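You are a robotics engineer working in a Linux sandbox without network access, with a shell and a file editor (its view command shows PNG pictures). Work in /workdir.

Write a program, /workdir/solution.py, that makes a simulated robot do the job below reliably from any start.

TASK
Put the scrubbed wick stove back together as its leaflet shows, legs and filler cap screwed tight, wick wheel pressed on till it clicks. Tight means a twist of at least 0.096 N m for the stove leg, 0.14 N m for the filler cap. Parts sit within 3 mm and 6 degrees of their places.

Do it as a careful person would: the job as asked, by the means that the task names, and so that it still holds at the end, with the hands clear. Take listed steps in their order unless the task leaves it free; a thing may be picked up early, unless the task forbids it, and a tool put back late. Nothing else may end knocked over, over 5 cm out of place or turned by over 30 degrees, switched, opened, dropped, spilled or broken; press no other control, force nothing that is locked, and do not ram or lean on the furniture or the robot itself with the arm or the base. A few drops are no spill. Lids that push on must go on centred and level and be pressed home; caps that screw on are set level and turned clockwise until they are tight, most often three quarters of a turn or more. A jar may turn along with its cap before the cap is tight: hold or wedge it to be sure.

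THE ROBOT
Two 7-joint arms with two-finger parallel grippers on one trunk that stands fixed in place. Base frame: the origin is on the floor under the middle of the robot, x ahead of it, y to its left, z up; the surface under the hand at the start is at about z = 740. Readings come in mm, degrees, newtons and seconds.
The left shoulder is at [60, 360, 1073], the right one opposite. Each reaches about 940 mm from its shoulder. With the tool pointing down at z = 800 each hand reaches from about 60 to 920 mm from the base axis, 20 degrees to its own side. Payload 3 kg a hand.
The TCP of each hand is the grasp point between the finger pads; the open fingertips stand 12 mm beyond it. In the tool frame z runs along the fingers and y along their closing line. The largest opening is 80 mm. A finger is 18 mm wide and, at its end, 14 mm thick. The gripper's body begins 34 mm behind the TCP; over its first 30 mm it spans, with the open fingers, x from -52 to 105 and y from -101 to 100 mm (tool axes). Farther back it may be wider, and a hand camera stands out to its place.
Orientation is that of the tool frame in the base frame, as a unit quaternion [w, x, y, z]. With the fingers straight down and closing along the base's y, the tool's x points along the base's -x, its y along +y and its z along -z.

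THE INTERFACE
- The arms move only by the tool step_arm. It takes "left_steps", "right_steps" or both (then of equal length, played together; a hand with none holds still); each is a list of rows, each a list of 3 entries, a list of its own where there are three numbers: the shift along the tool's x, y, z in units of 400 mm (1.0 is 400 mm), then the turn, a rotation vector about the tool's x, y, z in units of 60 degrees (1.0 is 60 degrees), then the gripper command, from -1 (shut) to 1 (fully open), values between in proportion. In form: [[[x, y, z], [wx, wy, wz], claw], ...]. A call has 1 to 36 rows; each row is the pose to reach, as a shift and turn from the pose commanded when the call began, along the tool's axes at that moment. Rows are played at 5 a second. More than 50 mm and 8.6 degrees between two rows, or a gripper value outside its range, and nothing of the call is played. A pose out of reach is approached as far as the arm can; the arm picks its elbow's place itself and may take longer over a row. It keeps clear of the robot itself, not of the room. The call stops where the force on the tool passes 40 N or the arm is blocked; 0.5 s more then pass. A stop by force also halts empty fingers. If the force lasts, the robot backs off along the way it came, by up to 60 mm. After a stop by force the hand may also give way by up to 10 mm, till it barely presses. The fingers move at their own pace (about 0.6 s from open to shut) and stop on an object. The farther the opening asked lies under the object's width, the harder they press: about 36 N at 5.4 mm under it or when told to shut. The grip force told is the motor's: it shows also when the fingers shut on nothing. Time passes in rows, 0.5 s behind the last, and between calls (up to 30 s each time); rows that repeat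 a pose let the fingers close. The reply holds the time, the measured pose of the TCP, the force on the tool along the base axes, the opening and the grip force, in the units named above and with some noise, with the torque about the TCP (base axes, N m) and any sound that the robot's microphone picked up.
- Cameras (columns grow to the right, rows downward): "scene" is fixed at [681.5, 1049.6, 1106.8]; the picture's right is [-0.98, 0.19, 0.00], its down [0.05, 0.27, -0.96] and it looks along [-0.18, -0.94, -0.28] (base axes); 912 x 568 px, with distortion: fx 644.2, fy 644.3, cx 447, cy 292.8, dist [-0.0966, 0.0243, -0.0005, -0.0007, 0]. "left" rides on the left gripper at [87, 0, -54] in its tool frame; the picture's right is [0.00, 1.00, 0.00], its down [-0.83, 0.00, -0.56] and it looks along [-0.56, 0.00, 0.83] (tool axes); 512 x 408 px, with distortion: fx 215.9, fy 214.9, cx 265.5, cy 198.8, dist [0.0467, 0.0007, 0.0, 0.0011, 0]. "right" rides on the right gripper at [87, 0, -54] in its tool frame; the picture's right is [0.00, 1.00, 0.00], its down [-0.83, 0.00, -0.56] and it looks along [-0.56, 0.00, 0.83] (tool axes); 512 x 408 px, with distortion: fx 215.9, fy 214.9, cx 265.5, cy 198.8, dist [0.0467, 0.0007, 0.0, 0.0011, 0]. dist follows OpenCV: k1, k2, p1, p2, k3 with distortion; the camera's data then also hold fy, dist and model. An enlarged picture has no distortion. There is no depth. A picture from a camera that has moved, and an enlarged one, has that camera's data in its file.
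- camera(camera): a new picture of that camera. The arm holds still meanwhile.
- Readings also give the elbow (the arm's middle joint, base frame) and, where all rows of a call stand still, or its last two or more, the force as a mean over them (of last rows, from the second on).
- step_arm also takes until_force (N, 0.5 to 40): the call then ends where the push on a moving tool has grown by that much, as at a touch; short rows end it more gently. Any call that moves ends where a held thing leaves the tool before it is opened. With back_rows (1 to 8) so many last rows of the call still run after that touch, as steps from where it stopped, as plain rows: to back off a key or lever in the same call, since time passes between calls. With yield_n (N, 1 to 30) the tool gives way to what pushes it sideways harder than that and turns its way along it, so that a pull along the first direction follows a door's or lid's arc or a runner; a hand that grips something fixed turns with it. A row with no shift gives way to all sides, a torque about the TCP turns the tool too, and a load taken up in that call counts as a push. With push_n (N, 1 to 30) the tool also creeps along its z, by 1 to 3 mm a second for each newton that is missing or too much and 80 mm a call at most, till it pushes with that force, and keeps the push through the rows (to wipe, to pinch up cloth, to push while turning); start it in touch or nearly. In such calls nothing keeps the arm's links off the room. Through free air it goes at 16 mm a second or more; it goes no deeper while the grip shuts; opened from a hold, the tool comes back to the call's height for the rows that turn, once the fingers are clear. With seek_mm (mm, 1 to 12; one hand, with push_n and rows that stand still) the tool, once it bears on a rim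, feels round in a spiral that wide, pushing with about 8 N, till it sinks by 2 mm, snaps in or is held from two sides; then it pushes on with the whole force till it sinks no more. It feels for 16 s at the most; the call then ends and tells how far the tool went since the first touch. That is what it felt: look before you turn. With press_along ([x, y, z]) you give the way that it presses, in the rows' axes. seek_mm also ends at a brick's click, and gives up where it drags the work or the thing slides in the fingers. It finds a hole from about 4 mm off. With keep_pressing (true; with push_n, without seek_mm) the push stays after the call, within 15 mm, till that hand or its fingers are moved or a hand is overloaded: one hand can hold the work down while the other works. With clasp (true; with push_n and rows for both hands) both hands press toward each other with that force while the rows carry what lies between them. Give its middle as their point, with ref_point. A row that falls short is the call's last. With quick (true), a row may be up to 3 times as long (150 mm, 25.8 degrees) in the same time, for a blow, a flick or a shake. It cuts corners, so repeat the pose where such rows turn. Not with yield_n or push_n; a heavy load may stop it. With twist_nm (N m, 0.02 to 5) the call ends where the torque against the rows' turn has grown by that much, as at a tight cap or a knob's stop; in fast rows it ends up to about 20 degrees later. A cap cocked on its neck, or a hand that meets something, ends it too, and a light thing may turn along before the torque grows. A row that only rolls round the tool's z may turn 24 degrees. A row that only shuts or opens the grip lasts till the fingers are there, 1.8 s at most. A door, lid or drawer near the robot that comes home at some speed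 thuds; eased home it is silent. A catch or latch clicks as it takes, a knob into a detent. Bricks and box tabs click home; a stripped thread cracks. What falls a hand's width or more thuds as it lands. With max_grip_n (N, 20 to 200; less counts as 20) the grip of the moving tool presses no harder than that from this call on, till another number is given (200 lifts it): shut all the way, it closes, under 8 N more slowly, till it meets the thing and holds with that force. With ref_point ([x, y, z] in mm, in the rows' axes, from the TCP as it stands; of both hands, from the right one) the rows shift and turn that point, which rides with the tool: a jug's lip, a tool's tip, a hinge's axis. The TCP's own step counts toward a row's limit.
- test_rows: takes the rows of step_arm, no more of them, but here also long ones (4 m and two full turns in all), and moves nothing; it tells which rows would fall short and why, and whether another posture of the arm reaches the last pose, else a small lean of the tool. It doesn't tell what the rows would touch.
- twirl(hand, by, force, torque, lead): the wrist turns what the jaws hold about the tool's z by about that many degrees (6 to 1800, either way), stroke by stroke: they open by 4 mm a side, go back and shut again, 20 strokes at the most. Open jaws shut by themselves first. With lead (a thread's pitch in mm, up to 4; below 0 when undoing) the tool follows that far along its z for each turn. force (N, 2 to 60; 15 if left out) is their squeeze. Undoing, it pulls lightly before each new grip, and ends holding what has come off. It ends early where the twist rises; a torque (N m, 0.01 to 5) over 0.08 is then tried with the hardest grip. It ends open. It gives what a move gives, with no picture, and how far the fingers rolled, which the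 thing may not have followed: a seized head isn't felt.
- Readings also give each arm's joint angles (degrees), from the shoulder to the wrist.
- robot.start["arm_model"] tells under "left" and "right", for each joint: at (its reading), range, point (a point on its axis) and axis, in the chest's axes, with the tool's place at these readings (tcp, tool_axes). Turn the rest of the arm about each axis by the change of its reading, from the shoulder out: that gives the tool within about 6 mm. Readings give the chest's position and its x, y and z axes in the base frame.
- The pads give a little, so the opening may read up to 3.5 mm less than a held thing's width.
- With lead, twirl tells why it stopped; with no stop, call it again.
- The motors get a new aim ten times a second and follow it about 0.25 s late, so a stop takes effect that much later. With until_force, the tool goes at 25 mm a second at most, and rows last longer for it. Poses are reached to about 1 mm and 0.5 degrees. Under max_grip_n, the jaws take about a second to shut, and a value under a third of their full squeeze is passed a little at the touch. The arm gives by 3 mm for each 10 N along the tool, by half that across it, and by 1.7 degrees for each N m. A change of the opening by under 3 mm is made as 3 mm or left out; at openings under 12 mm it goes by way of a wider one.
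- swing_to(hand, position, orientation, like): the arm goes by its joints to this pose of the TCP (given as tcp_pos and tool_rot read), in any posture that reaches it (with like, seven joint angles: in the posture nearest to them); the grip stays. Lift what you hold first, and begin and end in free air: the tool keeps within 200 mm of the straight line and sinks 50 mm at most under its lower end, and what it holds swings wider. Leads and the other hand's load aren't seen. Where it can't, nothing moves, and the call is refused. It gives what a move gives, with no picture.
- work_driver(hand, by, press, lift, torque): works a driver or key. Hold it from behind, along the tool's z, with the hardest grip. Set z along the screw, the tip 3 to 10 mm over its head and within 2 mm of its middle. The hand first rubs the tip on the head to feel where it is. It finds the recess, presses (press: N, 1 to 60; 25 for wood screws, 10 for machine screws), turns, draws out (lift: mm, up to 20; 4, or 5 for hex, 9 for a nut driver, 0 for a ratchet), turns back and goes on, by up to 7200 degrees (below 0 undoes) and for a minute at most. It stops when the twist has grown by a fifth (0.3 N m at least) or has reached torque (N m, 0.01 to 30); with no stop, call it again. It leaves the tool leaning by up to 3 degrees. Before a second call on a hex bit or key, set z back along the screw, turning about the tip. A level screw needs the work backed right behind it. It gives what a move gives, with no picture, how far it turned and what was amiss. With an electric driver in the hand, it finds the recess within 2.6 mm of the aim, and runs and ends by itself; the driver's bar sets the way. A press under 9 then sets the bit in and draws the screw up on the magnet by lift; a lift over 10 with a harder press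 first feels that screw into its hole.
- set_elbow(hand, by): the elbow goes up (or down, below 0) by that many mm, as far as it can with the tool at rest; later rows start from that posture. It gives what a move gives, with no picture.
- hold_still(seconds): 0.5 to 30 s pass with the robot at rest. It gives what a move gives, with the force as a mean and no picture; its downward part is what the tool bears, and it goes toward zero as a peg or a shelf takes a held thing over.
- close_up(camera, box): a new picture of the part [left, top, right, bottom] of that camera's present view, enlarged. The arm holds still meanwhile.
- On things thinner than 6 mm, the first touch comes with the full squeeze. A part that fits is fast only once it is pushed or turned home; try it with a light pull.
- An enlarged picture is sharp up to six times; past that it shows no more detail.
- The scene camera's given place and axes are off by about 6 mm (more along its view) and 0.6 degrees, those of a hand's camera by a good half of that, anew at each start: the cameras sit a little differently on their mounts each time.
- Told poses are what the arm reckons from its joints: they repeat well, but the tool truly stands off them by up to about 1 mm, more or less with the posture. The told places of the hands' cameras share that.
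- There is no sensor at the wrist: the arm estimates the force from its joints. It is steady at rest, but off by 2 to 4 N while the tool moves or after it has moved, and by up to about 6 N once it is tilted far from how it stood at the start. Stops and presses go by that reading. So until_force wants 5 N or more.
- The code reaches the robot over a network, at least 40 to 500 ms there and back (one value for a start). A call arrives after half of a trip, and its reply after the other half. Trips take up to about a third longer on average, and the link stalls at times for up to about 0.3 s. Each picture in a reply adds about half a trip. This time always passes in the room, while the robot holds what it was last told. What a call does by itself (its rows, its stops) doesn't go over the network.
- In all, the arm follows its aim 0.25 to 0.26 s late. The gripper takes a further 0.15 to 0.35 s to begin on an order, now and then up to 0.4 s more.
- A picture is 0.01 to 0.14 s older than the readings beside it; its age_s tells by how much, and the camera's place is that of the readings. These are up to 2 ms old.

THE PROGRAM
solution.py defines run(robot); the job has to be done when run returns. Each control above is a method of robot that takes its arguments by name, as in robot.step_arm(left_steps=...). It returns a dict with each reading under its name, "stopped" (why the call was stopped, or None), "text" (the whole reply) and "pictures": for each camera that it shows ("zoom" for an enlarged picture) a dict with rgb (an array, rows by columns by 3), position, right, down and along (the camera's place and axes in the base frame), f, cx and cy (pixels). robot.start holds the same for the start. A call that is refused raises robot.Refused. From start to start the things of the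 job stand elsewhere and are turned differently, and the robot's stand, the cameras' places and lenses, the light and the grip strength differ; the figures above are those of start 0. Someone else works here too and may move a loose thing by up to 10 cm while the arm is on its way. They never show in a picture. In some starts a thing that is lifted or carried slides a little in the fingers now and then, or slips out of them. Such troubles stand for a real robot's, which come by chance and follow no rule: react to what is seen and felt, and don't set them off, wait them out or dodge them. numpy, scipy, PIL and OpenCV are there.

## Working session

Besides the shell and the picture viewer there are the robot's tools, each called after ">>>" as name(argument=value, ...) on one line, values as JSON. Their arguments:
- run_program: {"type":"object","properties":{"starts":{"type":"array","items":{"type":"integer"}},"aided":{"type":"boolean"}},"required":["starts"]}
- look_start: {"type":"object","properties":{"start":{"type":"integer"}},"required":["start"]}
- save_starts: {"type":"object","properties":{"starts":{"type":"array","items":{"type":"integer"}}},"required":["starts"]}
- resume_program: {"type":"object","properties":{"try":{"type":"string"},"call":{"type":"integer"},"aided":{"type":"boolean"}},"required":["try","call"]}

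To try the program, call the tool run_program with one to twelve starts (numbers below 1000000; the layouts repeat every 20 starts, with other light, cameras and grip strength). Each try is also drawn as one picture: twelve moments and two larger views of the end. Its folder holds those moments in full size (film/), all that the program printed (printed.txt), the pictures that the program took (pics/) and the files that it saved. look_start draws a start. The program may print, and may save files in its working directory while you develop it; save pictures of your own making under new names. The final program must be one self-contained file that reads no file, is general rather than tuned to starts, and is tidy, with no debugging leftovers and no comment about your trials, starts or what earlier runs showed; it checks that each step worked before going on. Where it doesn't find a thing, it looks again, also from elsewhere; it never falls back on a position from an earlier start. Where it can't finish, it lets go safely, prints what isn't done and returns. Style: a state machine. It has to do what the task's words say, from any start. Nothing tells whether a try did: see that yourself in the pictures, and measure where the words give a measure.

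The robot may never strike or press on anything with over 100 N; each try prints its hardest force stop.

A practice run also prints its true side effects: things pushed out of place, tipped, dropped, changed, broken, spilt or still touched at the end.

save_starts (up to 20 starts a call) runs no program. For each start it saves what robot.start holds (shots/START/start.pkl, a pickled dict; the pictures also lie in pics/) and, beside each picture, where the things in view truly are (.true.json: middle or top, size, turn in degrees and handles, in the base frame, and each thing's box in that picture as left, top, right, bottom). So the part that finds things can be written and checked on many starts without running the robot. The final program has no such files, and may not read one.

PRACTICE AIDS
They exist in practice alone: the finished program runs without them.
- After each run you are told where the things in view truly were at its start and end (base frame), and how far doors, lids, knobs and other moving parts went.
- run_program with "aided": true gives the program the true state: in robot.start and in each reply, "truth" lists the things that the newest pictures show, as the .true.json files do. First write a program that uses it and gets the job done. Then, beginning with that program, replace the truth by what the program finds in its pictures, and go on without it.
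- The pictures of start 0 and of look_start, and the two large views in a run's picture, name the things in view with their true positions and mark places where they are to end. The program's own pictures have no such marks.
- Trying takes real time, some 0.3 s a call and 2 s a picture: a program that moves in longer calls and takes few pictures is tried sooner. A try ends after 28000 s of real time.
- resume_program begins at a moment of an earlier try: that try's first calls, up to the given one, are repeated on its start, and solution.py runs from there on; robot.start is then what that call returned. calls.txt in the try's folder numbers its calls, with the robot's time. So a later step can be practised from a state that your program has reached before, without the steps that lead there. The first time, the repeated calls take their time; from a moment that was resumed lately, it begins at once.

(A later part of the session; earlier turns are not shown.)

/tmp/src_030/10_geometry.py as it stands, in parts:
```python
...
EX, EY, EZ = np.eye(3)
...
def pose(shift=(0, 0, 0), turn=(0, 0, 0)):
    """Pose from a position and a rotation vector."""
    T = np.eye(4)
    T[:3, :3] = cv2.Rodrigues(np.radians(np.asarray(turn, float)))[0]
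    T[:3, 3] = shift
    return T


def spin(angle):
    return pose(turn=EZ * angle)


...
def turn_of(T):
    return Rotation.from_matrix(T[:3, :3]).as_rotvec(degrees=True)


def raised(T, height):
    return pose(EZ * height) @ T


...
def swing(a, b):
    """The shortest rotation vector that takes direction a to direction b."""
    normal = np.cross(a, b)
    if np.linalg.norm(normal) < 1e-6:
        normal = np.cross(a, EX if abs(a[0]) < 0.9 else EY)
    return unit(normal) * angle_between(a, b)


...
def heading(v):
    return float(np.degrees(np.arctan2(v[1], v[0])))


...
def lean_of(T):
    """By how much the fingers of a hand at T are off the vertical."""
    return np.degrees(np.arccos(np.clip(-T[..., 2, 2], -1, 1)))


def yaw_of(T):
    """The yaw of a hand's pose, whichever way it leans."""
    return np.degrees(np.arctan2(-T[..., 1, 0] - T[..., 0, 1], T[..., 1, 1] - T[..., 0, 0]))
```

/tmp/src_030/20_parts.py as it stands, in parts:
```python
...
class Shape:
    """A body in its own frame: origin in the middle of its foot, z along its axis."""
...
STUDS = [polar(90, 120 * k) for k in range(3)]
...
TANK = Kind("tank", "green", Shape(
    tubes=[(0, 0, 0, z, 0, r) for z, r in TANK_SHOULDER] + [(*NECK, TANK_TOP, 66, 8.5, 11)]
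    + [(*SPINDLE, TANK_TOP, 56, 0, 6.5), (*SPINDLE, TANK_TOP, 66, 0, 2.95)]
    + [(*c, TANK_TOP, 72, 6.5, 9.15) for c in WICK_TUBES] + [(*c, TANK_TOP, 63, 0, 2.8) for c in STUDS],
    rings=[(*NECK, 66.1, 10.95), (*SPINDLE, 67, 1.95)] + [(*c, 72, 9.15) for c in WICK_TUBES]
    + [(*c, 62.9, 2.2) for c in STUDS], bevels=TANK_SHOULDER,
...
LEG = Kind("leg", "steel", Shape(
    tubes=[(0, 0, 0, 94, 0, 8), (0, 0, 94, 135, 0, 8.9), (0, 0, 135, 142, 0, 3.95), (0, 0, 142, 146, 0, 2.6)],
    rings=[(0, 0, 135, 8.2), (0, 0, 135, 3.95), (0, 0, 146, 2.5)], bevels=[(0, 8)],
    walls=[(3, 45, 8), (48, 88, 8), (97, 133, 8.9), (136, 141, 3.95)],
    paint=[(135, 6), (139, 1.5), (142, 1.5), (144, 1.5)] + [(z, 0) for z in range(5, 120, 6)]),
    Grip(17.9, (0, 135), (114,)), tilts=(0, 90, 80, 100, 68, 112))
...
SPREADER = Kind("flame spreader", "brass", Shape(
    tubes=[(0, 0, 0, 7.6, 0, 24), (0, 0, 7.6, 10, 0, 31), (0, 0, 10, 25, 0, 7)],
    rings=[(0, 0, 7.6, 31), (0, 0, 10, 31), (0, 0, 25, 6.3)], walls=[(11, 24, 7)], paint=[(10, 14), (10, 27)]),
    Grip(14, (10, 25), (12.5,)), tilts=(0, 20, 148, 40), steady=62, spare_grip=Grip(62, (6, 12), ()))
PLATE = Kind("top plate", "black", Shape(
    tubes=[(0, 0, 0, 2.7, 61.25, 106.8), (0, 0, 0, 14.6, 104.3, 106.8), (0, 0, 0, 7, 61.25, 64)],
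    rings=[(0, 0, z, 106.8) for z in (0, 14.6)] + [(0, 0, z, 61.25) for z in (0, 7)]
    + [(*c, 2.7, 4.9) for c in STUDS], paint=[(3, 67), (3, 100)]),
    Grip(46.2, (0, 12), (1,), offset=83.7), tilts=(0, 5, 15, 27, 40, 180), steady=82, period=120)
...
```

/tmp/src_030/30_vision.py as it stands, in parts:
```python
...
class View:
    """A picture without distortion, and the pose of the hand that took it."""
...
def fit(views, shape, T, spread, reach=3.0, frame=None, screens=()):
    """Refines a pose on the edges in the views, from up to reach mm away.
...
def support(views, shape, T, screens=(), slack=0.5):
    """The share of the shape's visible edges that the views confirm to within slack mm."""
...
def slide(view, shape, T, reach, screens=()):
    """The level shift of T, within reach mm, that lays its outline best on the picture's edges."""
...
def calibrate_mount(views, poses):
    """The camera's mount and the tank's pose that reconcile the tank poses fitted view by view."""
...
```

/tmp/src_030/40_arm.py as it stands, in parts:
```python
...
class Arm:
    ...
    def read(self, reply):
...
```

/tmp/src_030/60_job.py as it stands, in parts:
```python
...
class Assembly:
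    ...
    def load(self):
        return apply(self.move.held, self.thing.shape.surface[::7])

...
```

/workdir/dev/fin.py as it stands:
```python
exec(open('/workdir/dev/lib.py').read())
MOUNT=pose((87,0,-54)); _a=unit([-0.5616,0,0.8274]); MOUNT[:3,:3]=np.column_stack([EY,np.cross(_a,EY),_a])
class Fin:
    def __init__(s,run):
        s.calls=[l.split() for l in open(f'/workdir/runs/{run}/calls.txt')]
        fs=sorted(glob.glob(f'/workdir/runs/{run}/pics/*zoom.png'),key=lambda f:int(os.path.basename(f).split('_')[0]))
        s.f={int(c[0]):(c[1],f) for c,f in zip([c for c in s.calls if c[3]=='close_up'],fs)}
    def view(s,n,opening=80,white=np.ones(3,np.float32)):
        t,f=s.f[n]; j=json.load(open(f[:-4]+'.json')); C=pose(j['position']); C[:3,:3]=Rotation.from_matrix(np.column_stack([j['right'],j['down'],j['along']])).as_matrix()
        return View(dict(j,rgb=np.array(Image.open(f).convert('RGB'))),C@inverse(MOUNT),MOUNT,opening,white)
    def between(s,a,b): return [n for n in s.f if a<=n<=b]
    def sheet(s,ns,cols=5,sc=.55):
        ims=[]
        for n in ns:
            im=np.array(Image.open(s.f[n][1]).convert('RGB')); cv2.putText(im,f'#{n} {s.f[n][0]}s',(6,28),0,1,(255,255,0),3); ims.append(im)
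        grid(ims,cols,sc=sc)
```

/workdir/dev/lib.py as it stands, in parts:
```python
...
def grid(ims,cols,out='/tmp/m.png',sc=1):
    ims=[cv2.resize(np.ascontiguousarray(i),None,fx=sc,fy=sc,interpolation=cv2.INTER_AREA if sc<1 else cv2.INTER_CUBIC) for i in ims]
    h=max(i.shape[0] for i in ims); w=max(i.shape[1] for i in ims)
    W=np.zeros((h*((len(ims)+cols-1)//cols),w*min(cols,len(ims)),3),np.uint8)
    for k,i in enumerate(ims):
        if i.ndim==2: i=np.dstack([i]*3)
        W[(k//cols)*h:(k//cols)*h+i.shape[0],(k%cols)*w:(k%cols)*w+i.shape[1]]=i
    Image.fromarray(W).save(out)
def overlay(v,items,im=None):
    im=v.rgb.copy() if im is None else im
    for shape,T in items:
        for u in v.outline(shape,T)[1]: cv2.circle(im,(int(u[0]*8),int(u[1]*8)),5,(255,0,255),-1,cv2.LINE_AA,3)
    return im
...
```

View /tmp/m614.png

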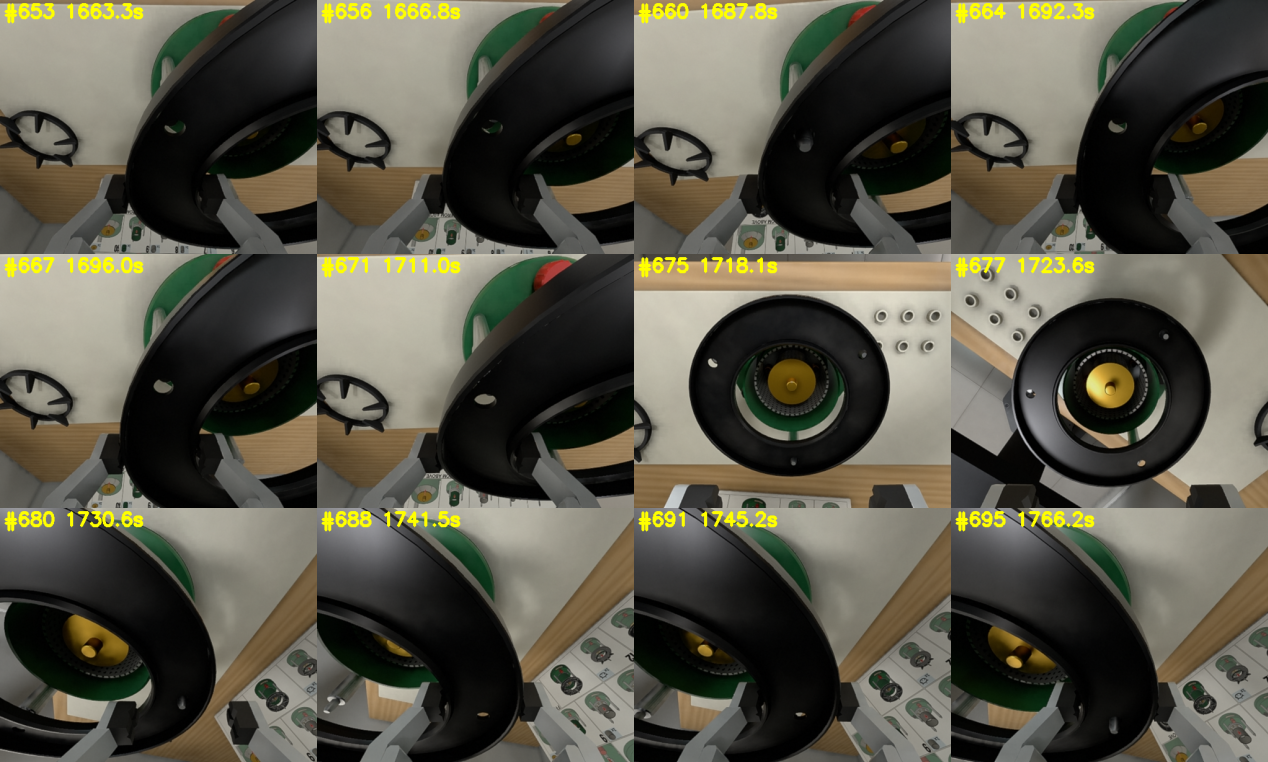

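```bash
cd /workdir; cat >> dev/fin.py <<'E'
def calibrated(F,ns,centre):
    views=[F.view(n) for n in ns]; poses=[]
    for v in views:
        starts=poses[-1:] or [pose(centre,EZ*t) for t in range(0,60,8)]
        T,_=max((slide(v,TANK.shape,T,24) for T in starts),key=lambda h:h[1])
        poses.append(fit([v],TANK.shape,T,(5,5,6,.4,.4,4),3))
    return calibrate_mount(views,poses)
def remount(v,mount):
    return View(v.picture,v.tool,mount,v.opening,np.ones(3,np.float32))
E
sed -n 1,60p src/30_vision.py; sed -n 1,60p runs/030_start614/calls.txt | awk '{printf "%s:%s:%s ", $1,$2,$4}'; ls runs/030_start614/pics | head -30 | tr '\n' ' '
```

```text
# --------------------------------------------------------------------------------------- vision


# Ranges of log(red / blue), log(green^2 / (red * blue)) and brightness, with the mat taken as white.
TINTS = {"blue": ((-9, -0.5), (-0.4, 0.4), (0.1, 9)), "red": ((0.5, 9), (-9, -0.4), (0.15, 9)),
         "brass": ((0.3, 9), (0.17, 9), (0.25, 9)), "green": ((-9, 0.25), (0.25, 9), (0.05, 9)),
         "black": ((-0.4, 0.4), (-0.3, 0.25), (0, 0.42)), "steel": ((-0.35, -0.06), (-0.2, 0.1), (0.5, 9)),
         "grey": ((-0.05, 0.25), (-0.1, 0.12), (0.1, 0.68)), "white": ((-0.08, 0.14), (-0.1, 0.12), (0.6, 9)),
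         "wick": ((-0.15, 0.22), (-0.15, 0.2), (0.45, 9)), "glossy": ((-0.4, 0.4), (-0.3, 0.25), (-9, 0.42))}
MISTAKEN = {"black": ["grey"], "grey": ["black", "glossy"], "glossy": ["black", "grey", "steel"]}


def disc(radius):
    return cv2.getStructuringElement(cv2.MORPH_ELLIPSE, (2 * radius + 1,) * 2)


class View:
    """A picture without distortion, and the pose of the hand that took it."""

    def __init__(self, picture, tool, mount, opening, white):
        self.rgb = picture["rgb"]
        self.smooth = cv2.GaussianBlur(self.rgb.astype(np.float32), (0, 0), 0.8)
        self.focal, self.centre = picture["f"], np.array([picture["cx"], picture["cy"]])
        self.tool, self.mount, self.opening, self.white = tool, mount, opening, white
        self.masks = {}

    @property
    def camera(self):
        return self.tool @ self.mount

    @property
    def eye(self):
        return self.camera[:3, 3]

    def project(self, points):
        q = apply(inverse(self.camera), points)
        return self.focal * q[..., :2] / np.maximum(q[..., 2:], 1) + self.centre

    def ray(self, pixel):
        return unit(self.camera[:3, :3] @ np.append((np.asarray(pixel) - self.centre) / self.focal, 1))

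    def on_plane(self, pixel, z):
        ray = self.ray(pixel)
        return self.eye + ray * (z - self.eye[2]) / ray[2]

    def pixels_per_mm(self, point):
        return self.focal / max(apply(inverse(self.camera), point)[2], 1)

    def inside(self, pixels, margin=3):
        size = np.array(self.rgb.shape[1::-1])
        within = (pixels >= margin) & (pixels <= size - 1 - margin)
        return within[..., 0] & within[..., 1]

    def outline(self, shape, T, screens=()):
        """Visible edge points of a shape at T: in its own frame, in pixels, and their normals."""
        own, tangents = shape.edges(apply(inverse(T), self.eye))
        points = apply(T, own)
        pixels = self.project(points)
        along = self.project(points + 0.1 * tangents @ T[:3, :3].T) - pixels
1:3.2:step_arm 2:4.6:set_elbow 3:8.3:step_arm 4:8.4:close_up 5:8.7:test_rows 6:10.8:step_arm 7:10.9:close_up 8:11.8:test_rows 9:14.9:step_arm 10:15.1:close_up 11:15.4:test_rows 12:17.5:step_arm 13:17.7:close_up 14:18.0:test_rows 15:22.1:step_arm 16:22.3:close_up 17:22.6:test_rows 18:25.3:step_arm 19:25.5:close_up 20:25.8:test_rows 21:27.3:step_arm 22:27.4:close_up 23:31.9:step_arm 24:32.1:test_rows 25:35.9:step_arm 26:36.1:close_up 27:37.0:test_rows 28:40.1:step_arm 29:40.3:close_up 30:40.6:test_rows 31:42.7:step_arm 32:42.9:close_up 33:43.2:test_rows 34:47.3:step_arm 35:47.5:close_up 36:47.8:test_rows 37:50.5:step_arm 38:50.6:close_up 39:51.0:test_rows 40:52.5:step_arm 41:52.6:close_up 42:56.1:step_arm 43:56.3:close_up 44:58.6:step_arm 45:58.8:close_up 46:61.0:step_arm 47:61.1:close_up 48:62.8:step_arm 49:63.0:close_up 50:65.0:step_arm 51:65.1:close_up 52:67.5:step_arm 53:67.6:close_up 54:69.9:step_arm 55:70.1:close_up 56:74.1:step_arm 57:77.6:step_arm 58:77.7:close_up 59:79.9:step_arm 60:80.2:close_up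 000_left.json 000_left.png 000_right.json 000_right.png 000_scene.json 000_scene.png 005_zoom.json 005_zoom.png 008_zoom.json 008_zoom.png 012_zoom.json 012_zoom.png 015_zoom.json 015_zoom.png 019_zoom.json 019_zoom.png 022_zoom.json 022_zoom.png 026_zoom.json 026_zoom.png 031_zoom.json 031_zoom.png 034_zoom.json 034_zoom.png 038_zoom.json 038_zoom.png 041_zoom.json 041_zoom.png 045_zoom.json 045_zoom.png 
```

```bash
cd /workdir; sed -n 150,220p src/30_vision.py; sed -n 1,122p src/32_bench.py
```

```text
def match_edges(view, shape, T, reach, screens=()):
    """For each model edge point, the picture's edge within reach pixels along its normal."""
    own, pixels, normals = view.outline(shape, T, screens)
    if len(own) == 0:
        return own, pixels, normals, np.zeros(0), np.zeros(0)
    steps = np.arange(-reach - 1, reach + 1.01, 0.5)
    across = pixels[:, None] + normals[:, None] * steps[:, None]
    along = (normals[:, ::-1] * (-1, 1))[:, None]
    profile = sum(view.sample(view.smooth, across + k * along) for k in (-1.5, 0, 1.5)) / 3
    slope = np.linalg.norm(profile[:, 2:] - profile[:, :-2], axis=2)
    peak = (slope[:, 1:-1] >= slope[:, 2:]) & (slope[:, 1:-1] > slope[:, :-2])
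    merit = peak * np.sqrt(slope[:, 1:-1]) * np.exp(-0.5 * (steps[2:-2] / (0.6 * reach)) ** 2)
    best, rows = merit.argmax(1) + 1, np.arange(len(own))
    before, strength, after = slope[rows, best - 1], slope[rows, best], slope[rows, best + 1]
    fraction = np.clip(0.5 * (before - after) / np.minimum(before - 2 * strength + after, -1e-6), -0.5, 0.5)
    offset = steps[best + 1] + 0.5 * fraction
    return own, pixels + normals * offset[:, None], normals, offset, strength * (merit.max(1) > 0)


def edge_equations(view, T, match, tolerance):
    """Misses in pixels, their weights, the points, and how the misses grow as the points move."""
    own, found, normals, _, strength = match
    points = apply(T, own)
    q = apply(inverse(view.camera), points)
    miss = ((view.project(points) - found) * normals).sum(1)
    slope = np.column_stack([normals, -(normals * q[:, :2]).sum(1) / q[:, 2]]) * view.focal / q[:, 2:]
    weight = np.clip((strength - 1.5) / 5, 0, 1) / (1 + (miss / tolerance) ** 2)
    return miss, weight, points, slope @ view.camera[:3, :3].T


def twist_columns(points, slope, frame):
    """Derivatives of the misses by a shift along and a turn about the axes of a frame."""
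    R = frame[:3, :3]
    return np.hstack([slope @ R, np.radians(np.cross(points - frame[:3, 3], slope) @ R)])


def fit(views, shape, T, spread, reach=3.0, frame=None, screens=()):
    """Refines a pose on the edges in the views, from up to reach mm away.

    spread tells how far the pose may be off: along, then about the axes of the frame.
    """
    middle = apply(T, shape.middle)
    frame = placed(T, middle) if frame is None else frame
    prior = np.diag(1 / np.maximum(spread, 1e-3) ** 2)
    twist, start = np.zeros(6), T
    scale = [view.pixels_per_mm(middle) for view in views]
    for share in (1, 0.7, 0.5, 0.3, 0.15, 0):
        reaches = [np.clip(share * reach * s, 2, 30) for s in scale]
        matches = [match_edges(view, shape, T, r, screens) for view, r in zip(views, reaches)]
        for _ in range(3):
            H, g = prior.copy(), prior @ twist
            for view, match, r in zip(views, matches, reaches):
                miss, weight, points, slope = edge_equations(view, T, match, max(0.6, r / 4))
                J = twist_columns(points, slope, frame)
                H += 0.2 * (J.T * weight) @ J
                g += 0.2 * (J.T * weight) @ miss
            twist -= np.linalg.solve(H, g)
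            T = frame @ pose(twist[:3], twist[3:]) @ inverse(frame) @ start
    return pose(T[:3, 3], turn_of(T))


def support(views, shape, T, screens=(), slack=0.5):
    """The share of the shape's visible edges that the views confirm to within slack mm."""
    votes = []
    for view in views:
        pixels = max(1.3, slack * view.pixels_per_mm(apply(T, shape.middle)))
        *_, offset, strength = match_edges(view, shape, T, 2 * pixels, screens)
        votes += list(np.clip((strength - 1.5) / 3, 0, 1) * (abs(offset) < pixels))
    return np.mean(votes) if len(votes) >= 20 else 0.0




# ---------------------------------------------------------------------------------------- bench


LEAFLET_GAP = 55        # the leaflet leans back from this far behind the mat
WALL_GAP = 195          # a wall runs this far right of the mat
SILL_GAP = 150          # and, along the mat's front half, a window sill this far
WALL_HEIGHT = 1700
DOUBT = 0.75            # the trust in a part that seems to rest in an unlikely way
CLEAR = 0.56            # the likeness from which a part counts as clearly seen
SURE = 0.7              # that at which a search looks no further
BEYOND_DOUBT = 0.86     # that at which a fit is not tried again


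class Relief:
    """The height of everything on the bench, in cells of a millimetre."""

    def __init__(self, corner, heights):
        self.corner, self.heights = corner, heights

    def cells(self, points):
        return tuple(np.clip(points[..., k] - self.corner[k] + 0.5, 0, self.heights.shape[k] - 1).astype(int)
                     for k in (0, 1))

    def under(self, points):
        return self.heights[self.cells(points)]

    def with_things(self, things):
        heights = self.heights.copy()
        for thing in things:
            points = apply(thing.pose, thing.shape.surface)
            np.maximum.at(heights, self.cells(points), points[:, 2].astype(np.float32))
        return Relief(self.corner, heights)

    def widened(self, *margins):
        """A relief with a layer for each margin, in which everything is wider by that much."""
        brushes = [disc(margin) if margin < 12 else np.ones((2 * margin + 1,) * 2) for margin in margins]
        return Relief(self.corner, np.dstack([cv2.dilate(self.heights, brush) for brush in brushes]))

    def gaps(self, points, poses):
        """For each pose and layer, how high above the relief the lowest of the points stays."""
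        return np.array([(placed_points[:, 2:] - self.under(placed_points).reshape(len(points), -1)).min(0)
                         for T in poses for placed_points in [apply(T, points)]])

    def resting(self, shape, T, shifts):
        """The level shifts of T, each given the height that sets the shape down on the relief."""
        hull, rise = apply(T, shape.hull), np.full(len(shifts), -np.inf)
        for points in np.array_split(hull, len(hull) // 12):
            rise = np.maximum(rise, (self.under(points[:, None] + shifts) - points[:, 2:]).max(0))
        return np.column_stack([shifts[:, :2], rise])


class Stove:
    """The tank and what is seated on it, as one shape in the tank's frame."""

    middle = EZ * TANK_TOP

    def __init__(self, tank, things):
        self.parts = [Thing(thing.kind, inverse(tank.pose) @ thing.pose) for thing in things if thing.seated]

    def edges(self, eye):
        points, tangents = [], []
        for part in self.parts:
            own, along = part.shape.edges(apply(inverse(part.pose), eye))
            points.append(apply(part.pose, own))
            tangents.append(along @ part.pose[:3, :3].T)
        points, tangents = np.vstack(points), np.vstack(tangents)
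        seen = ~screened(points, eye, self.parts)
        return points[seen], tangents[seen]


class Bench:
    """The table with its mat, the tank, and the things as they were last seen."""

    def __init__(self, tank, views):
        self.tank = Thing(TANK, tank, seated=True)
        self.things = [self.tank]
        self.level = tank[2, 3]
        corner, size = np.round(tank[:2, 3]) - (350, 750), (900, 1500)
        votes = sum(np.prod(plan_view(view, view.mask("white"), self.level, corner, size, 2), 0) for view in views)
        pale = cv2.morphologyEx(np.uint8(cv2.resize(votes, size[::-1]) > 0.9), cv2.MORPH_OPEN, np.ones((21, 21)))
        pale |= Relief(corner, np.zeros(size, np.float32)).with_things(self.things).heights > 0
        labels = ndimage.label(pale)[0]
        counts = [(labels == labels[350, 750]).sum(axis) for axis in (1, 0)]
        self.mat = corner + np.transpose([np.flatnonzero(count > 0.3 * count.max())[[0, -1]] for count in counts])
        self.lay_out()

    def lay_out(self):
        """The ground that things rest on, and the room that the hands keep out of."""
        corner = self.mat[0] - 300
        (front, right), (back, left) = (self.mat - corner).astype(int)
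        heights = np.full((back + 300, left + 300), self.level - MAT_THICKNESS, np.float32)
        heights[front:back + 1, right:left + 1] = self.level
        self.ground = Relief(corner, cv2.erode(heights, np.ones((9, 9))))
        rows, columns = np.indices(heights.shape, np.float32)
        leaflet = np.clip(1.7 * (rows - back - LEAFLET_GAP), 0, 280)
        wall = columns < right - np.where(rows < (front + back) / 2 + 20, SILL_GAP, WALL_GAP)
        self.room = Relief(corner, np.float32(np.where(wall, WALL_HEIGHT, heights + leaflet)))

    def others(self, thing):
        return [other for other in self.things if other is not thing]

    def unaccounted(self):
        """The kinds of part of which not all have been clearly seen."""
        clear = [thing.kind for thing in self.things if thing.seated or thing.likeness > CLEAR]
        return [kind for kind, count in STOCK.items() if kind is not SOCKET and clear.count(kind) < count]

    def unknown_height(self):
        """How high something may stand where nothing is known to be."""
        return max([0] + [kind.shape.height for kind in self.unaccounted()])

    def holding(self, things):
        """The bench as it would be with these things on it."""
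        bench = copy(self)
        bench.things = list(things)
        return bench

    def spots(self, step):
        """A grid over the mat and the table around it."""
        return grid_over(*(self.mat + [(-70, -165), (60, 190)]), step)
```

```bash
cd /workdir; cat > /tmp/a614.py <<'E'
exec(open('/workdir/dev/fin.py').read())
F=Fin('030_start614')
ml,tl=calibrated(F,[7,10,13,16,19,22],np.array([560,46,750.]))
mr,tr=calibrated(F,[26,29,32,35,38,41],np.array([560,46,750.]))
print('tank',tl[:3,3],yaw_of(tl),heading(tl[:3,0]),tr[:3,3],heading(tr[:3,0]))
pickle.dump((ml,mr,tl,tr),open('/tmp/c614.pkl','wb'))
for n in [639,641,645,653,656,660,664,667,671,675,677,680,688,691,695,699,702,706]:
    v=F.view(n); print(n,v.tool[:3,3],round(yaw_of(v.tool),1),round(lean_of(v.tool),1))
def V(n,op=80):
    v=F.view(n,op); v.mount=ml; return v
ims=[]
vs=[V(675),V(677)]
place=tr@pose((0,0,187.2))
for lift in (0,5,10):
  for dy in (-4,0,4):
    T=fit(vs,PLATE.shape,raised(place,lift)@spin(dy),(3,3,3,3,3,3),3)
    r=inverse(place)@T
    print(lift,dy,r[:3,3],turn_of(r),round(support(vs,PLATE.shape,T,(),.8),2))
legs=[(LEG.shape,tr@pose((*s,52))) for s in STUDS]
for n in (653,656,660,675,677,680,688,691):
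    v=V(n,80 if n in(675,677,680) else 46); ims.append(overlay(v,legs+[(SPREADER.shape,tr@pose((0,0,138.7)))]+([(PLATE.shape,place)] if n in(675,677,680) else [])))
grid(ims,3,sc=.9)
E
python /tmp/a614.py
```

```text
tank [555.81  46.09 750.5 ] 174.40490157445797 0.027578280885587617 [554.56  44.6  748.55] -0.16928241486696463
639 [675.11 398.01 951.83] 0.3 12.1
641 [691.97 481.97 934.24] -80.1 5.3
645 [678.09 316.79 790.56] -19.7 0.2
653 [556.24 -37.51 975.03] 0.5 0.2
656 [557.45 -37.87 964.08] 0.9 0.8
660 [551.56 -42.37 949.88] -3.5 2.5
664 [557.47 -40.37 974.2 ] -0.8 1.9
667 [556.8  -40.32 969.96] -1.4 2.6
671 [554.28 -43.54 956.49] -0.9 2.0
675 [ 524.33   45.57 1138.47] 0.1 11.7
677 [ 580.85   63.51 1138.33] -140.0 12.0
680 [632.49  72.53 981.1 ] -67.7 0.1
688 [631.75  72.44 971.71] -68.2 0.5
691 [631.24  69.73 962.03] -68.2 2.1
695 [633.61  77.31 947.83] -65.1 2.5
699 [630.69  69.42 971.11] -67.8 2.6
702 [633.59  71.71 961.54] -66.9 1.2
706 [633.34  76.31 947.14] -64.6 1.1
0 -4 [ 0.25  0.03 -1.04] [-1.1  -2.09 -3.77] 0.41
0 0 [ 0.19  0.01 -0.98] [-1.17 -2.11  0.82] 0.43
0 4 [ 0.08 -0.03 -0.97] [-1.4  -2.38  3.51] 0.42
5 -4 [ 0.07 -0.34  6.51] [-3.85  2.19 -2.76] 0.45
5 0 [ 0.21 -0.16  6.57] [-3.52  2.6   0.92] 0.48
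5 4 [-0.24 -0.11  5.34] [-3.39  1.51  3.42] 0.43
10 -4 [ 0.37 -1.2   9.88] [ 0.38  0.56 -4.09] 0.43
10 0 [ 0.36 -1.16 10.16] [ 0.36  0.82 -0.92] 0.47
10 4 [ 0.33 -1.12 10.39] [0.64 0.99 3.61] 0.48
```

View /tmp/m.png

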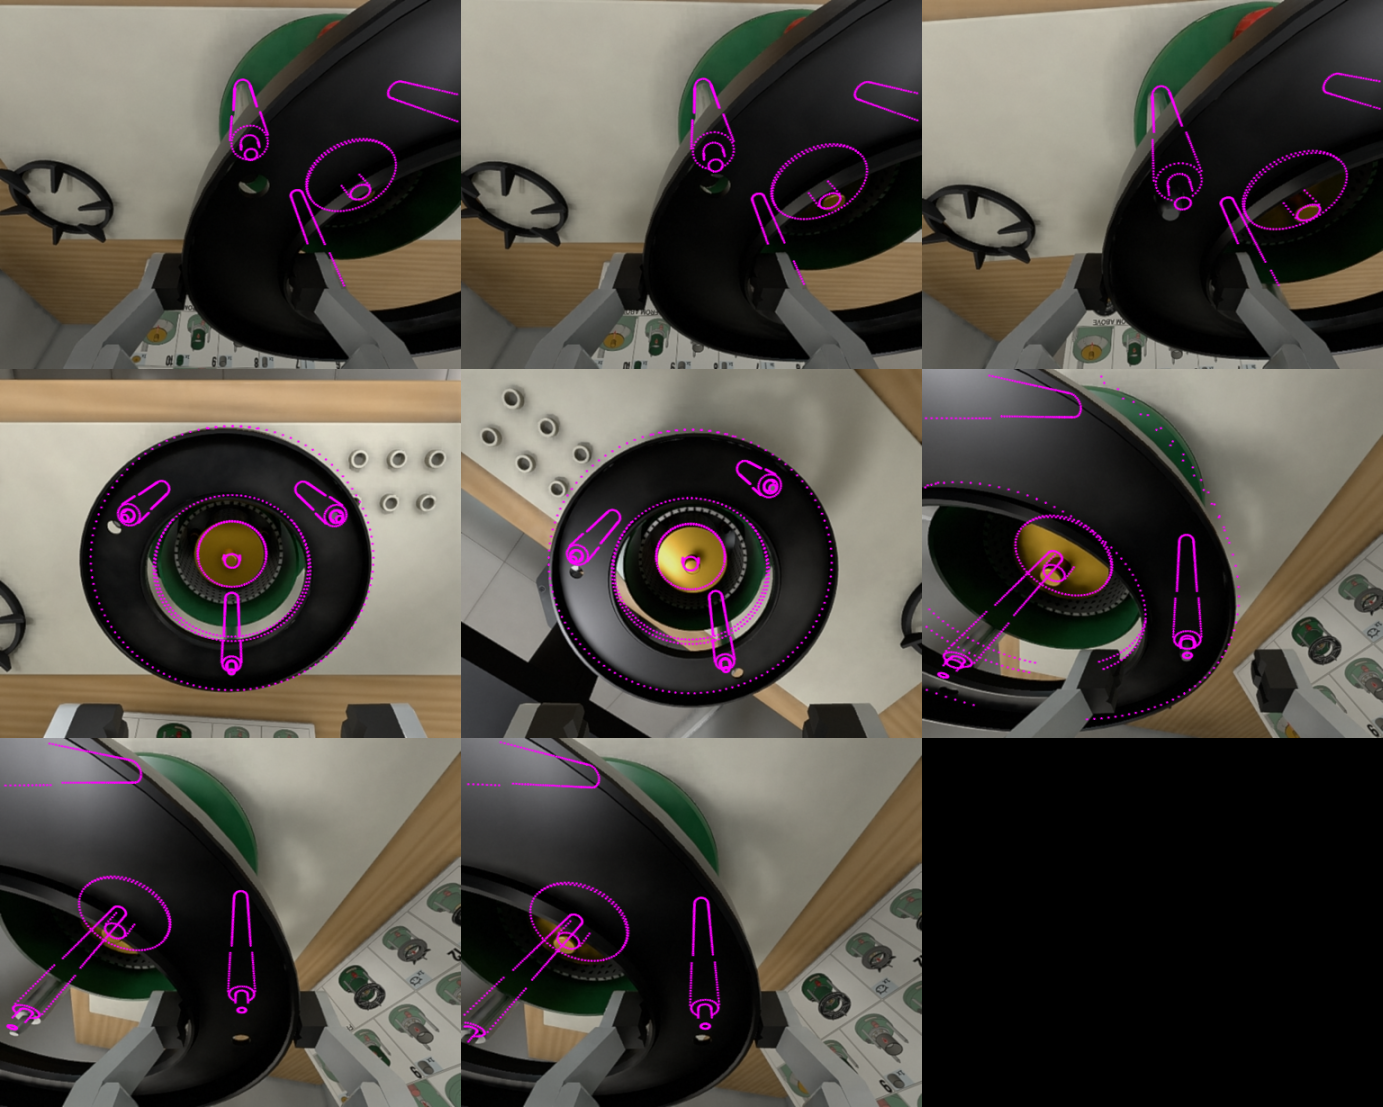

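```bash
cd /workdir; cat > /tmp/b614.py <<'E'
exec(open('/workdir/dev/fin.py').read())
F=Fin('030_start614')
ml,mr,tl,tr=pickle.load(open('/tmp/c614.pkl','rb'))
def V(n,op=46):
    v=F.view(n,op); v.mount=ml; return v
HOLES=Shape(tubes=[(0,0,0,2.7,61.25,106.8)],rings=[(*c,2.7,4.9) for c in STUDS]) if 0 else None
def scan(vs,T,name):
    ys=np.arange(-60,60,1.0)
    s=np.array([support(vs,PLATE.shape,T@spin(y),(),0.5) for y in ys]); k=s.argmax()
    T2=fit(vs,PLATE.shape,T@spin(ys[k]),(1,1,1,1,1,1),1)
    print(name,'best yaw',ys[k],'max %.3f med %.3f second %.3f'%(s[k],np.median(s),s[abs(ys-ys[k])>4].max()),T2[:3,3],'heading %.1f'%((heading(T2[:3,0])+60)%120-60),'tilt',swing(EZ,T2[:3,2]))
    return T2
ims=[]
for n in (653,656,660,664,667,671,688,691,695,699,702,706,710,713):
    v=V(n); best=None
    for dz in (-4,0,4):
      for tilt in (-4,0,4):
       for tx in (-3,0,3):
        side=1 if n<680 else -1
        held=pose((0,0,0),(tx,tilt,0))@pose((0,side*83.7,13+dz))@pose(turn=EX*180)
        T=fit([v],PLATE.shape,v.tool@held,(3,1,3,3,3,3),3,v.tool)
        s=support([v],PLATE.shape,T)
        if best is None or s>best[0]: best=(s,T)
    T=scan([v],best[1],str(n)); h=inverse(v.tool)@T
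    print('    held',h[:3,3],swing(-EZ,h[:3,2]),'yaw in hand %.1f'%((heading(T[:3,0])-yaw_of(v.tool)+60)%120-60))
    ims.append(overlay(v,[(PLATE.shape,T)]))
grid(ims[:12],4,sc=.7)
E
python /tmp/b614.py; grep -n "class Search" -A140 src/32_bench.py | cut -d- -f2-
```

```text
653 best yaw -59.0 max 0.828 med 0.710 second 0.778 [554.29  46.34 959.94] heading 1.9 tilt [-1.06  0.72  0.  ]
    held [ 1.32 83.83 15.24] [ 1.16  0.88 -0.  ] yaw in hand 1.5
656 best yaw -59.0 max 0.856 med 0.712 second 0.786 [554.85  46.12 949.78] heading 2.4 tilt [-0.53  0.36  0.  ]
    held [ 1.36 83.85 15.23] [ 1.16  0.88 -0.  ] yaw in hand 1.5
660 best yaw -57.0 max 0.793 med 0.690 second 0.718 [554.14  41.79 939.  ] heading 0.8 tilt [ 1.02  0.84 -0.  ]
    held [ 2.78 83.66 14.13] [ 1.28  1.97 -0.  ] yaw in hand 4.3
664 best yaw -57.0 max 0.411 med 0.338 second 0.394 [560.26  41.6  954.95] heading 2.0 tilt [-2.52 -6.26  0.  ]
    held [-1.22 81.42 21.61] [ 4.06 -5.27  0.  ] yaw in hand 2.8
667 best yaw -56.0 max 0.578 med 0.461 second 0.512 [561.37  41.93 952.84] heading 1.8 tilt [-1.1  -8.01  0.  ]
    held [-1.83 81.98 18.87] [ 2.06 -5.73  0.  ] yaw in hand 3.2
671 best yaw -53.0 max 0.602 med 0.531 second 0.580 [557.34  39.91 943.26] heading 4.8 tilt [ 1.22  3.18 -0.  ]
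    held [-1.34 83.17 15.15] [ 0.12  4.68 -0.  ] yaw in hand 5.7
688 best yaw 11.0 max 0.922 med 0.685 second 0.753 [553.45  42.09 961.37] heading 2.0 tilt [-2.43 -0.21  0.  ]
    held [  0.9  -83.88  11.09] [ 0.19 -2.33  0.  ] yaw in hand -49.8
691 best yaw 11.0 max 0.861 med 0.667 second 0.705 [553.    39.74 950.63] heading 2.0 tilt [-0.3  -0.12  0.  ]
    held [  0.8  -83.82  11.15] [ 0.19 -2.37  0.  ] yaw in hand -49.8
695 best yaw 8.0 max 0.820 med 0.693 second 0.790 [557.19  43.29 937.91] heading 2.1 tilt [-0.21  0.    0.  ]
    held [  0.88 -83.34  12.25] [-1.48 -2.11  0.  ] yaw in hand -52.8
699 best yaw 9.0 max 0.852 med 0.655 second 0.706 [552.99  39.31 958.76] heading 0.7 tilt [ 2.15 -1.48  0.  ]
    held [  0.88 -83.44  11.58] [-1.61 -1.1   0.  ] yaw in hand -51.5
702 best yaw 8.0 max 0.829 med 0.683 second 0.712 [556.58  39.99 948.93] heading 0.9 tilt [-0.02 -1.85  0.  ]
    held [  0.73 -83.32  12.39] [-1.53 -1.98  0.  ] yaw in hand -52.1
706 best yaw 3.0 max 0.768 med 0.614 second 0.698 [557.26  41.58 938.98] heading -1.3 tilt [ 0.5  0.6 -0. ]
    held [  1.05 -83.57   8.64] [ 0.01 -0.39  0.  ] yaw in hand -56.6
710 best yaw 9.0 max 0.791 med 0.605 second 0.671 [557.52  39.95 961.04] heading 1.5 tilt [ 0.54 -0.76  0.  ]
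    held [  1.12 -83.65   8.62] [-0.06 -0.41  0.  ] yaw in hand -51.6
713 best yaw 6.0 max 0.689 med 0.556 second 0.621 [557.86  38.07 947.1 ] heading 0.8 tilt [-2.64 -0.35  0.  ]
    held [ -0.73 -83.32  12.29] [ 1.43 -3.22  0.  ] yaw in hand -52.8
208:class Search:
    """Looks in some views for parts of one kind, beside the things that are known."""

    def __init__(self, views, kind, bench, known):
        self.views, self.kind, self.shape, self.known = views, kind, kind.shape, known
        self.ground, self.relief = bench.ground, bench.ground.with_things(known)
        self.props = self.relief.widened(6)
        self.masks = [view.unclaimed(kind.tint, known) for view in views]

    def find(self, spots, count, hints=()):
        """The parts that show at the hinted poses or at the spots, the best first."""
        found = distinct([self.settle(T) for T in hints])
        for rank, tilt in enumerate(self.kind.tilts):
            sure = [thing for thing in found if thing.likeness > SURE]
            if len(sure) >= count and (hints or rank > (self.shape.radius < 20)):
                break
            self.masks = [view.unclaimed(self.kind.tint, self.known + sure[:count - 1]) for view in self.views]
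            tried = []
            for T in self.guesses(tilt, spots):
                middle = apply(T, self.shape.middle)
                axes = [axis for at, axis in tried if np.linalg.norm(at - middle) < max(self.shape.radius, 15)]
                if len(axes) < 3 and all(angle_between(axis, T[:3, 2]) > 15 for axis in axes):
                    tried.append((middle, T[:3, 2]))
                    thing = self.settle(T)
                    thing.likeness *= DOUBT if self.perched(thing) else 1
                    found = distinct(found + [thing])
                    if len(tried) > 2 * max(count - len(sure), 0) + 2:
                        break
        return found

    def guesses(self, tilt, spots):
        """Poses at which a part would rest on the relief and match the views, the likeliest first."""
        kind, shape = self.kind, self.shape
        turns = [placed(T, -painted(kind, T).mean(0)) for T in turns_at(kind, tilt)]
        centres = spots + EZ * (self.relief.under(spots) - apply(turns[0], shape.hull)[:, 2].min())[:, None]
        span = np.linalg.norm(painted(kind, turns[0]), axis=1).min() + 6
        near = []
        for view, mask in zip(self.views, self.masks):
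            gap, at = cv2.distanceTransform(np.uint8(mask == 0), cv2.DIST_L2, 3), view.project(centres)
            near.append((view.sample(gap, at) < span * view.pixels_per_mm(centres.mean(0))) & view.inside(at, 0))
        likely = best_two(near) >= (0.5 if kind.wick else 1)
        wicks = [view.mask("wick") if kind.wick else None for view in self.views]
        found = []
        for T in turns:
            shifts = self.relief.resting(shape, T, spots[likely])
            merit = np.zeros((len(self.views), len(shifts)))
            for row, view, mask, shown in zip(merit, self.views, self.masks, np.array(near)[:, likely]):
                at = view.project(painted(kind, T) + shifts[shown, None])
                row[shown] = (view.sample(mask, at) * view.inside(at)).mean(1)
            merit *= np.where(shifts[:, 2] > self.ground.resting(shape, T, shifts)[:, 2] + 5, DOUBT ** 2, 1)
            colour = best_two(merit)
            keep = np.argsort(-colour)[:min(6000 // len(turns) + 100, (colour > 0.25).sum())]
            merit, shifts = np.sqrt(merit[:, keep]), shifts[keep]
            for row, view, wick in zip(merit, self.views, wicks):
                row[row > 0] *= contrast_merit(view, shape, T, shifts[row > 0])
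                if kind.wick:
                    row *= 0.3 + 0.7 * view.sample(wick, view.project(apply(T, EZ * kind.wick) + shifts))
            found += [(value, T, shift) for value, shift in zip(best_two(merit), shifts)]
        return (pose(shift) @ T for _, T, shift in sorted(found, key=lambda entry: -entry[0]))

    def settle(self, T, reach=3.5):
        """The part that shows near T, either way round; it is taken as upright unless it clearly leans."""
        starts = [(T, 10)]
        if T[2, 2] > 0.97:
            starts.append((turned(T, swing(T[:3, 2], EZ), apply(T, self.shape.points.mean(0))), 0))
        if abs(T[2, 2]) < 0.5 or 180 in self.kind.tilts:
            starts.append((T @ turned(np.eye(4), EX * 180, self.shape.painted.mean(0)), 10))
        things = []
        for start, lean in starts:
            T = self.refine(start, lean, reach)
            trust = (0.9 if lean and start[2, 2] > 0.9 else 1) * (DOUBT if self.toppling(T) or self.sunk(T) else 1)
            things.append(Thing(self.kind, T, trust * self.likeness(T)))
        return max(things, key=lambda thing: thing.likeness)

    def polish(self, thing):
        """The best that fits make of a part from starts that are scattered round it."""
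        scatter = np.random.default_rng(0)
        for _ in range(40):
            if thing.likeness > BEYOND_DOUBT:
                break
            start = pose(scatter.normal(0, (3, 3, 0.5))) @ turned(thing.pose, EZ * scatter.normal(0, 2), thing.middle)
            thing = max(thing, self.settle(start, 2.5), key=lambda seen: seen.likeness)
        return thing

    def refine(self, T, lean, reach):
        """Fits a part that is near T, letting it lean by about so many degrees."""
        shape, period = self.shape, self.kind.period
        shares = [view.inside(view.project(painted(self.kind, T))).mean() for view in self.views]
        views = [self.views[k] for k in np.argsort(shares)[-4:] if shares[k] > 0]
        across = unit(np.cross(EZ, T[:3, 2] + 1e-3 * EX))
        frame = pose(apply(T, shape.middle), EZ * heading(across))
        turns = (lean / 3, 0, lean) if abs(T[2, 2]) < 0.1 else (lean, lean, 2 * lean * abs(T[:2, 2]).max())
        T = fit(views, shape, T, (6, 6, 2.5 if lean else 1.5, *turns), reach, frame, self.known)
        if period:
            yaws = np.arange(-period / 2, period / 2, 2.5)
            T = max((T @ spin(yaw) for yaw in yaws), key=lambda T: support(views, shape, T, self.known, 1.0))
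            T = fit(views, shape, T, (3, 3, 1.5, lean, lean, 3), 2.5, screens=self.known)
        return T

    def likeness(self, T):
        """How well the views confirm a part by its edges, its colour and its standing out, from 0 to 1."""
        kind, shape, scores = self.kind, self.shape, []
        points = painted(kind, T)
        for view, mask in zip(self.views, self.masks):
            pixels = view.project(points)
            seen = view.inside(pixels) & ~screened(points, view.eye, self.known) & ~behind_fingers(view, points)
            if seen.mean() > 0.3:
                halo = view.project(apply(T, shape.halo[shape.beside(shape.halo, apply(inverse(T), view.eye))]))
                wick = view.sample(view.mask("wick"), view.project(apply(T, [EZ * kind.wick])))[0] if kind.wick else 1
                scores.append((support([view], shape, T, self.known, 0.9), view.sample(mask, pixels[seen]).mean(),
                               wick, view.sample(mask, halo).sum() / max(len(halo), 1)))
        if not scores:
            return 0.0
        edges, colour, wick, halo = np.transpose(scores)
        hue = (colour.max() + best_two(colour)) / 2 * (0.3 + 0.7 * wick.mean()) * min(1.2 - halo.mean(), 1)
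        if kind is LEG and T[2, 2] > 0.97:      # its small top has the colour of whatever it mirrors
            hue = max(hue, 0.35)
        return float(edges.mean() * np.sqrt(hue) * (1 if len(scores) >= min(2, len(self.views)) else 0.6))

    def perched(self, thing):
        """Whether a part seems to lie on or in another."""
        return self.ground.gaps(self.shape.hull, [thing.pose])[0, 0] > 6 or any(
            np.linalg.norm((thing.middle - other.middle)[:2]) < other.shape.radius - self.shape.radius
            for other in self.known if other.kind is not SOCKET)

    def sunk(self, T):
        """Whether a part at T would reach into the ground."""
        return self.ground.gaps(self.shape.hull, [T])[0, 0] < -6

    def toppling(self, T):
        """Whether a slender part at T would have nothing under one of its halves."""
        if self.shape.height < 4 * self.shape.radius or abs(T[2, 2]) > 0.8:
            return False
        points = apply(T, self.shape.surface[::5])
        borne = self.shape.surface[::5, 2][points[:, 2] < self.props.under(points)[:, 0] + 4] / self.shape.height
        return not ((borne < 0.55).any() and (borne > 0.45).any())


def distinct(things):
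    """The best of the things, without those that overlap a better one."""
    kept, cores = [], np.zeros((0, 3))
```

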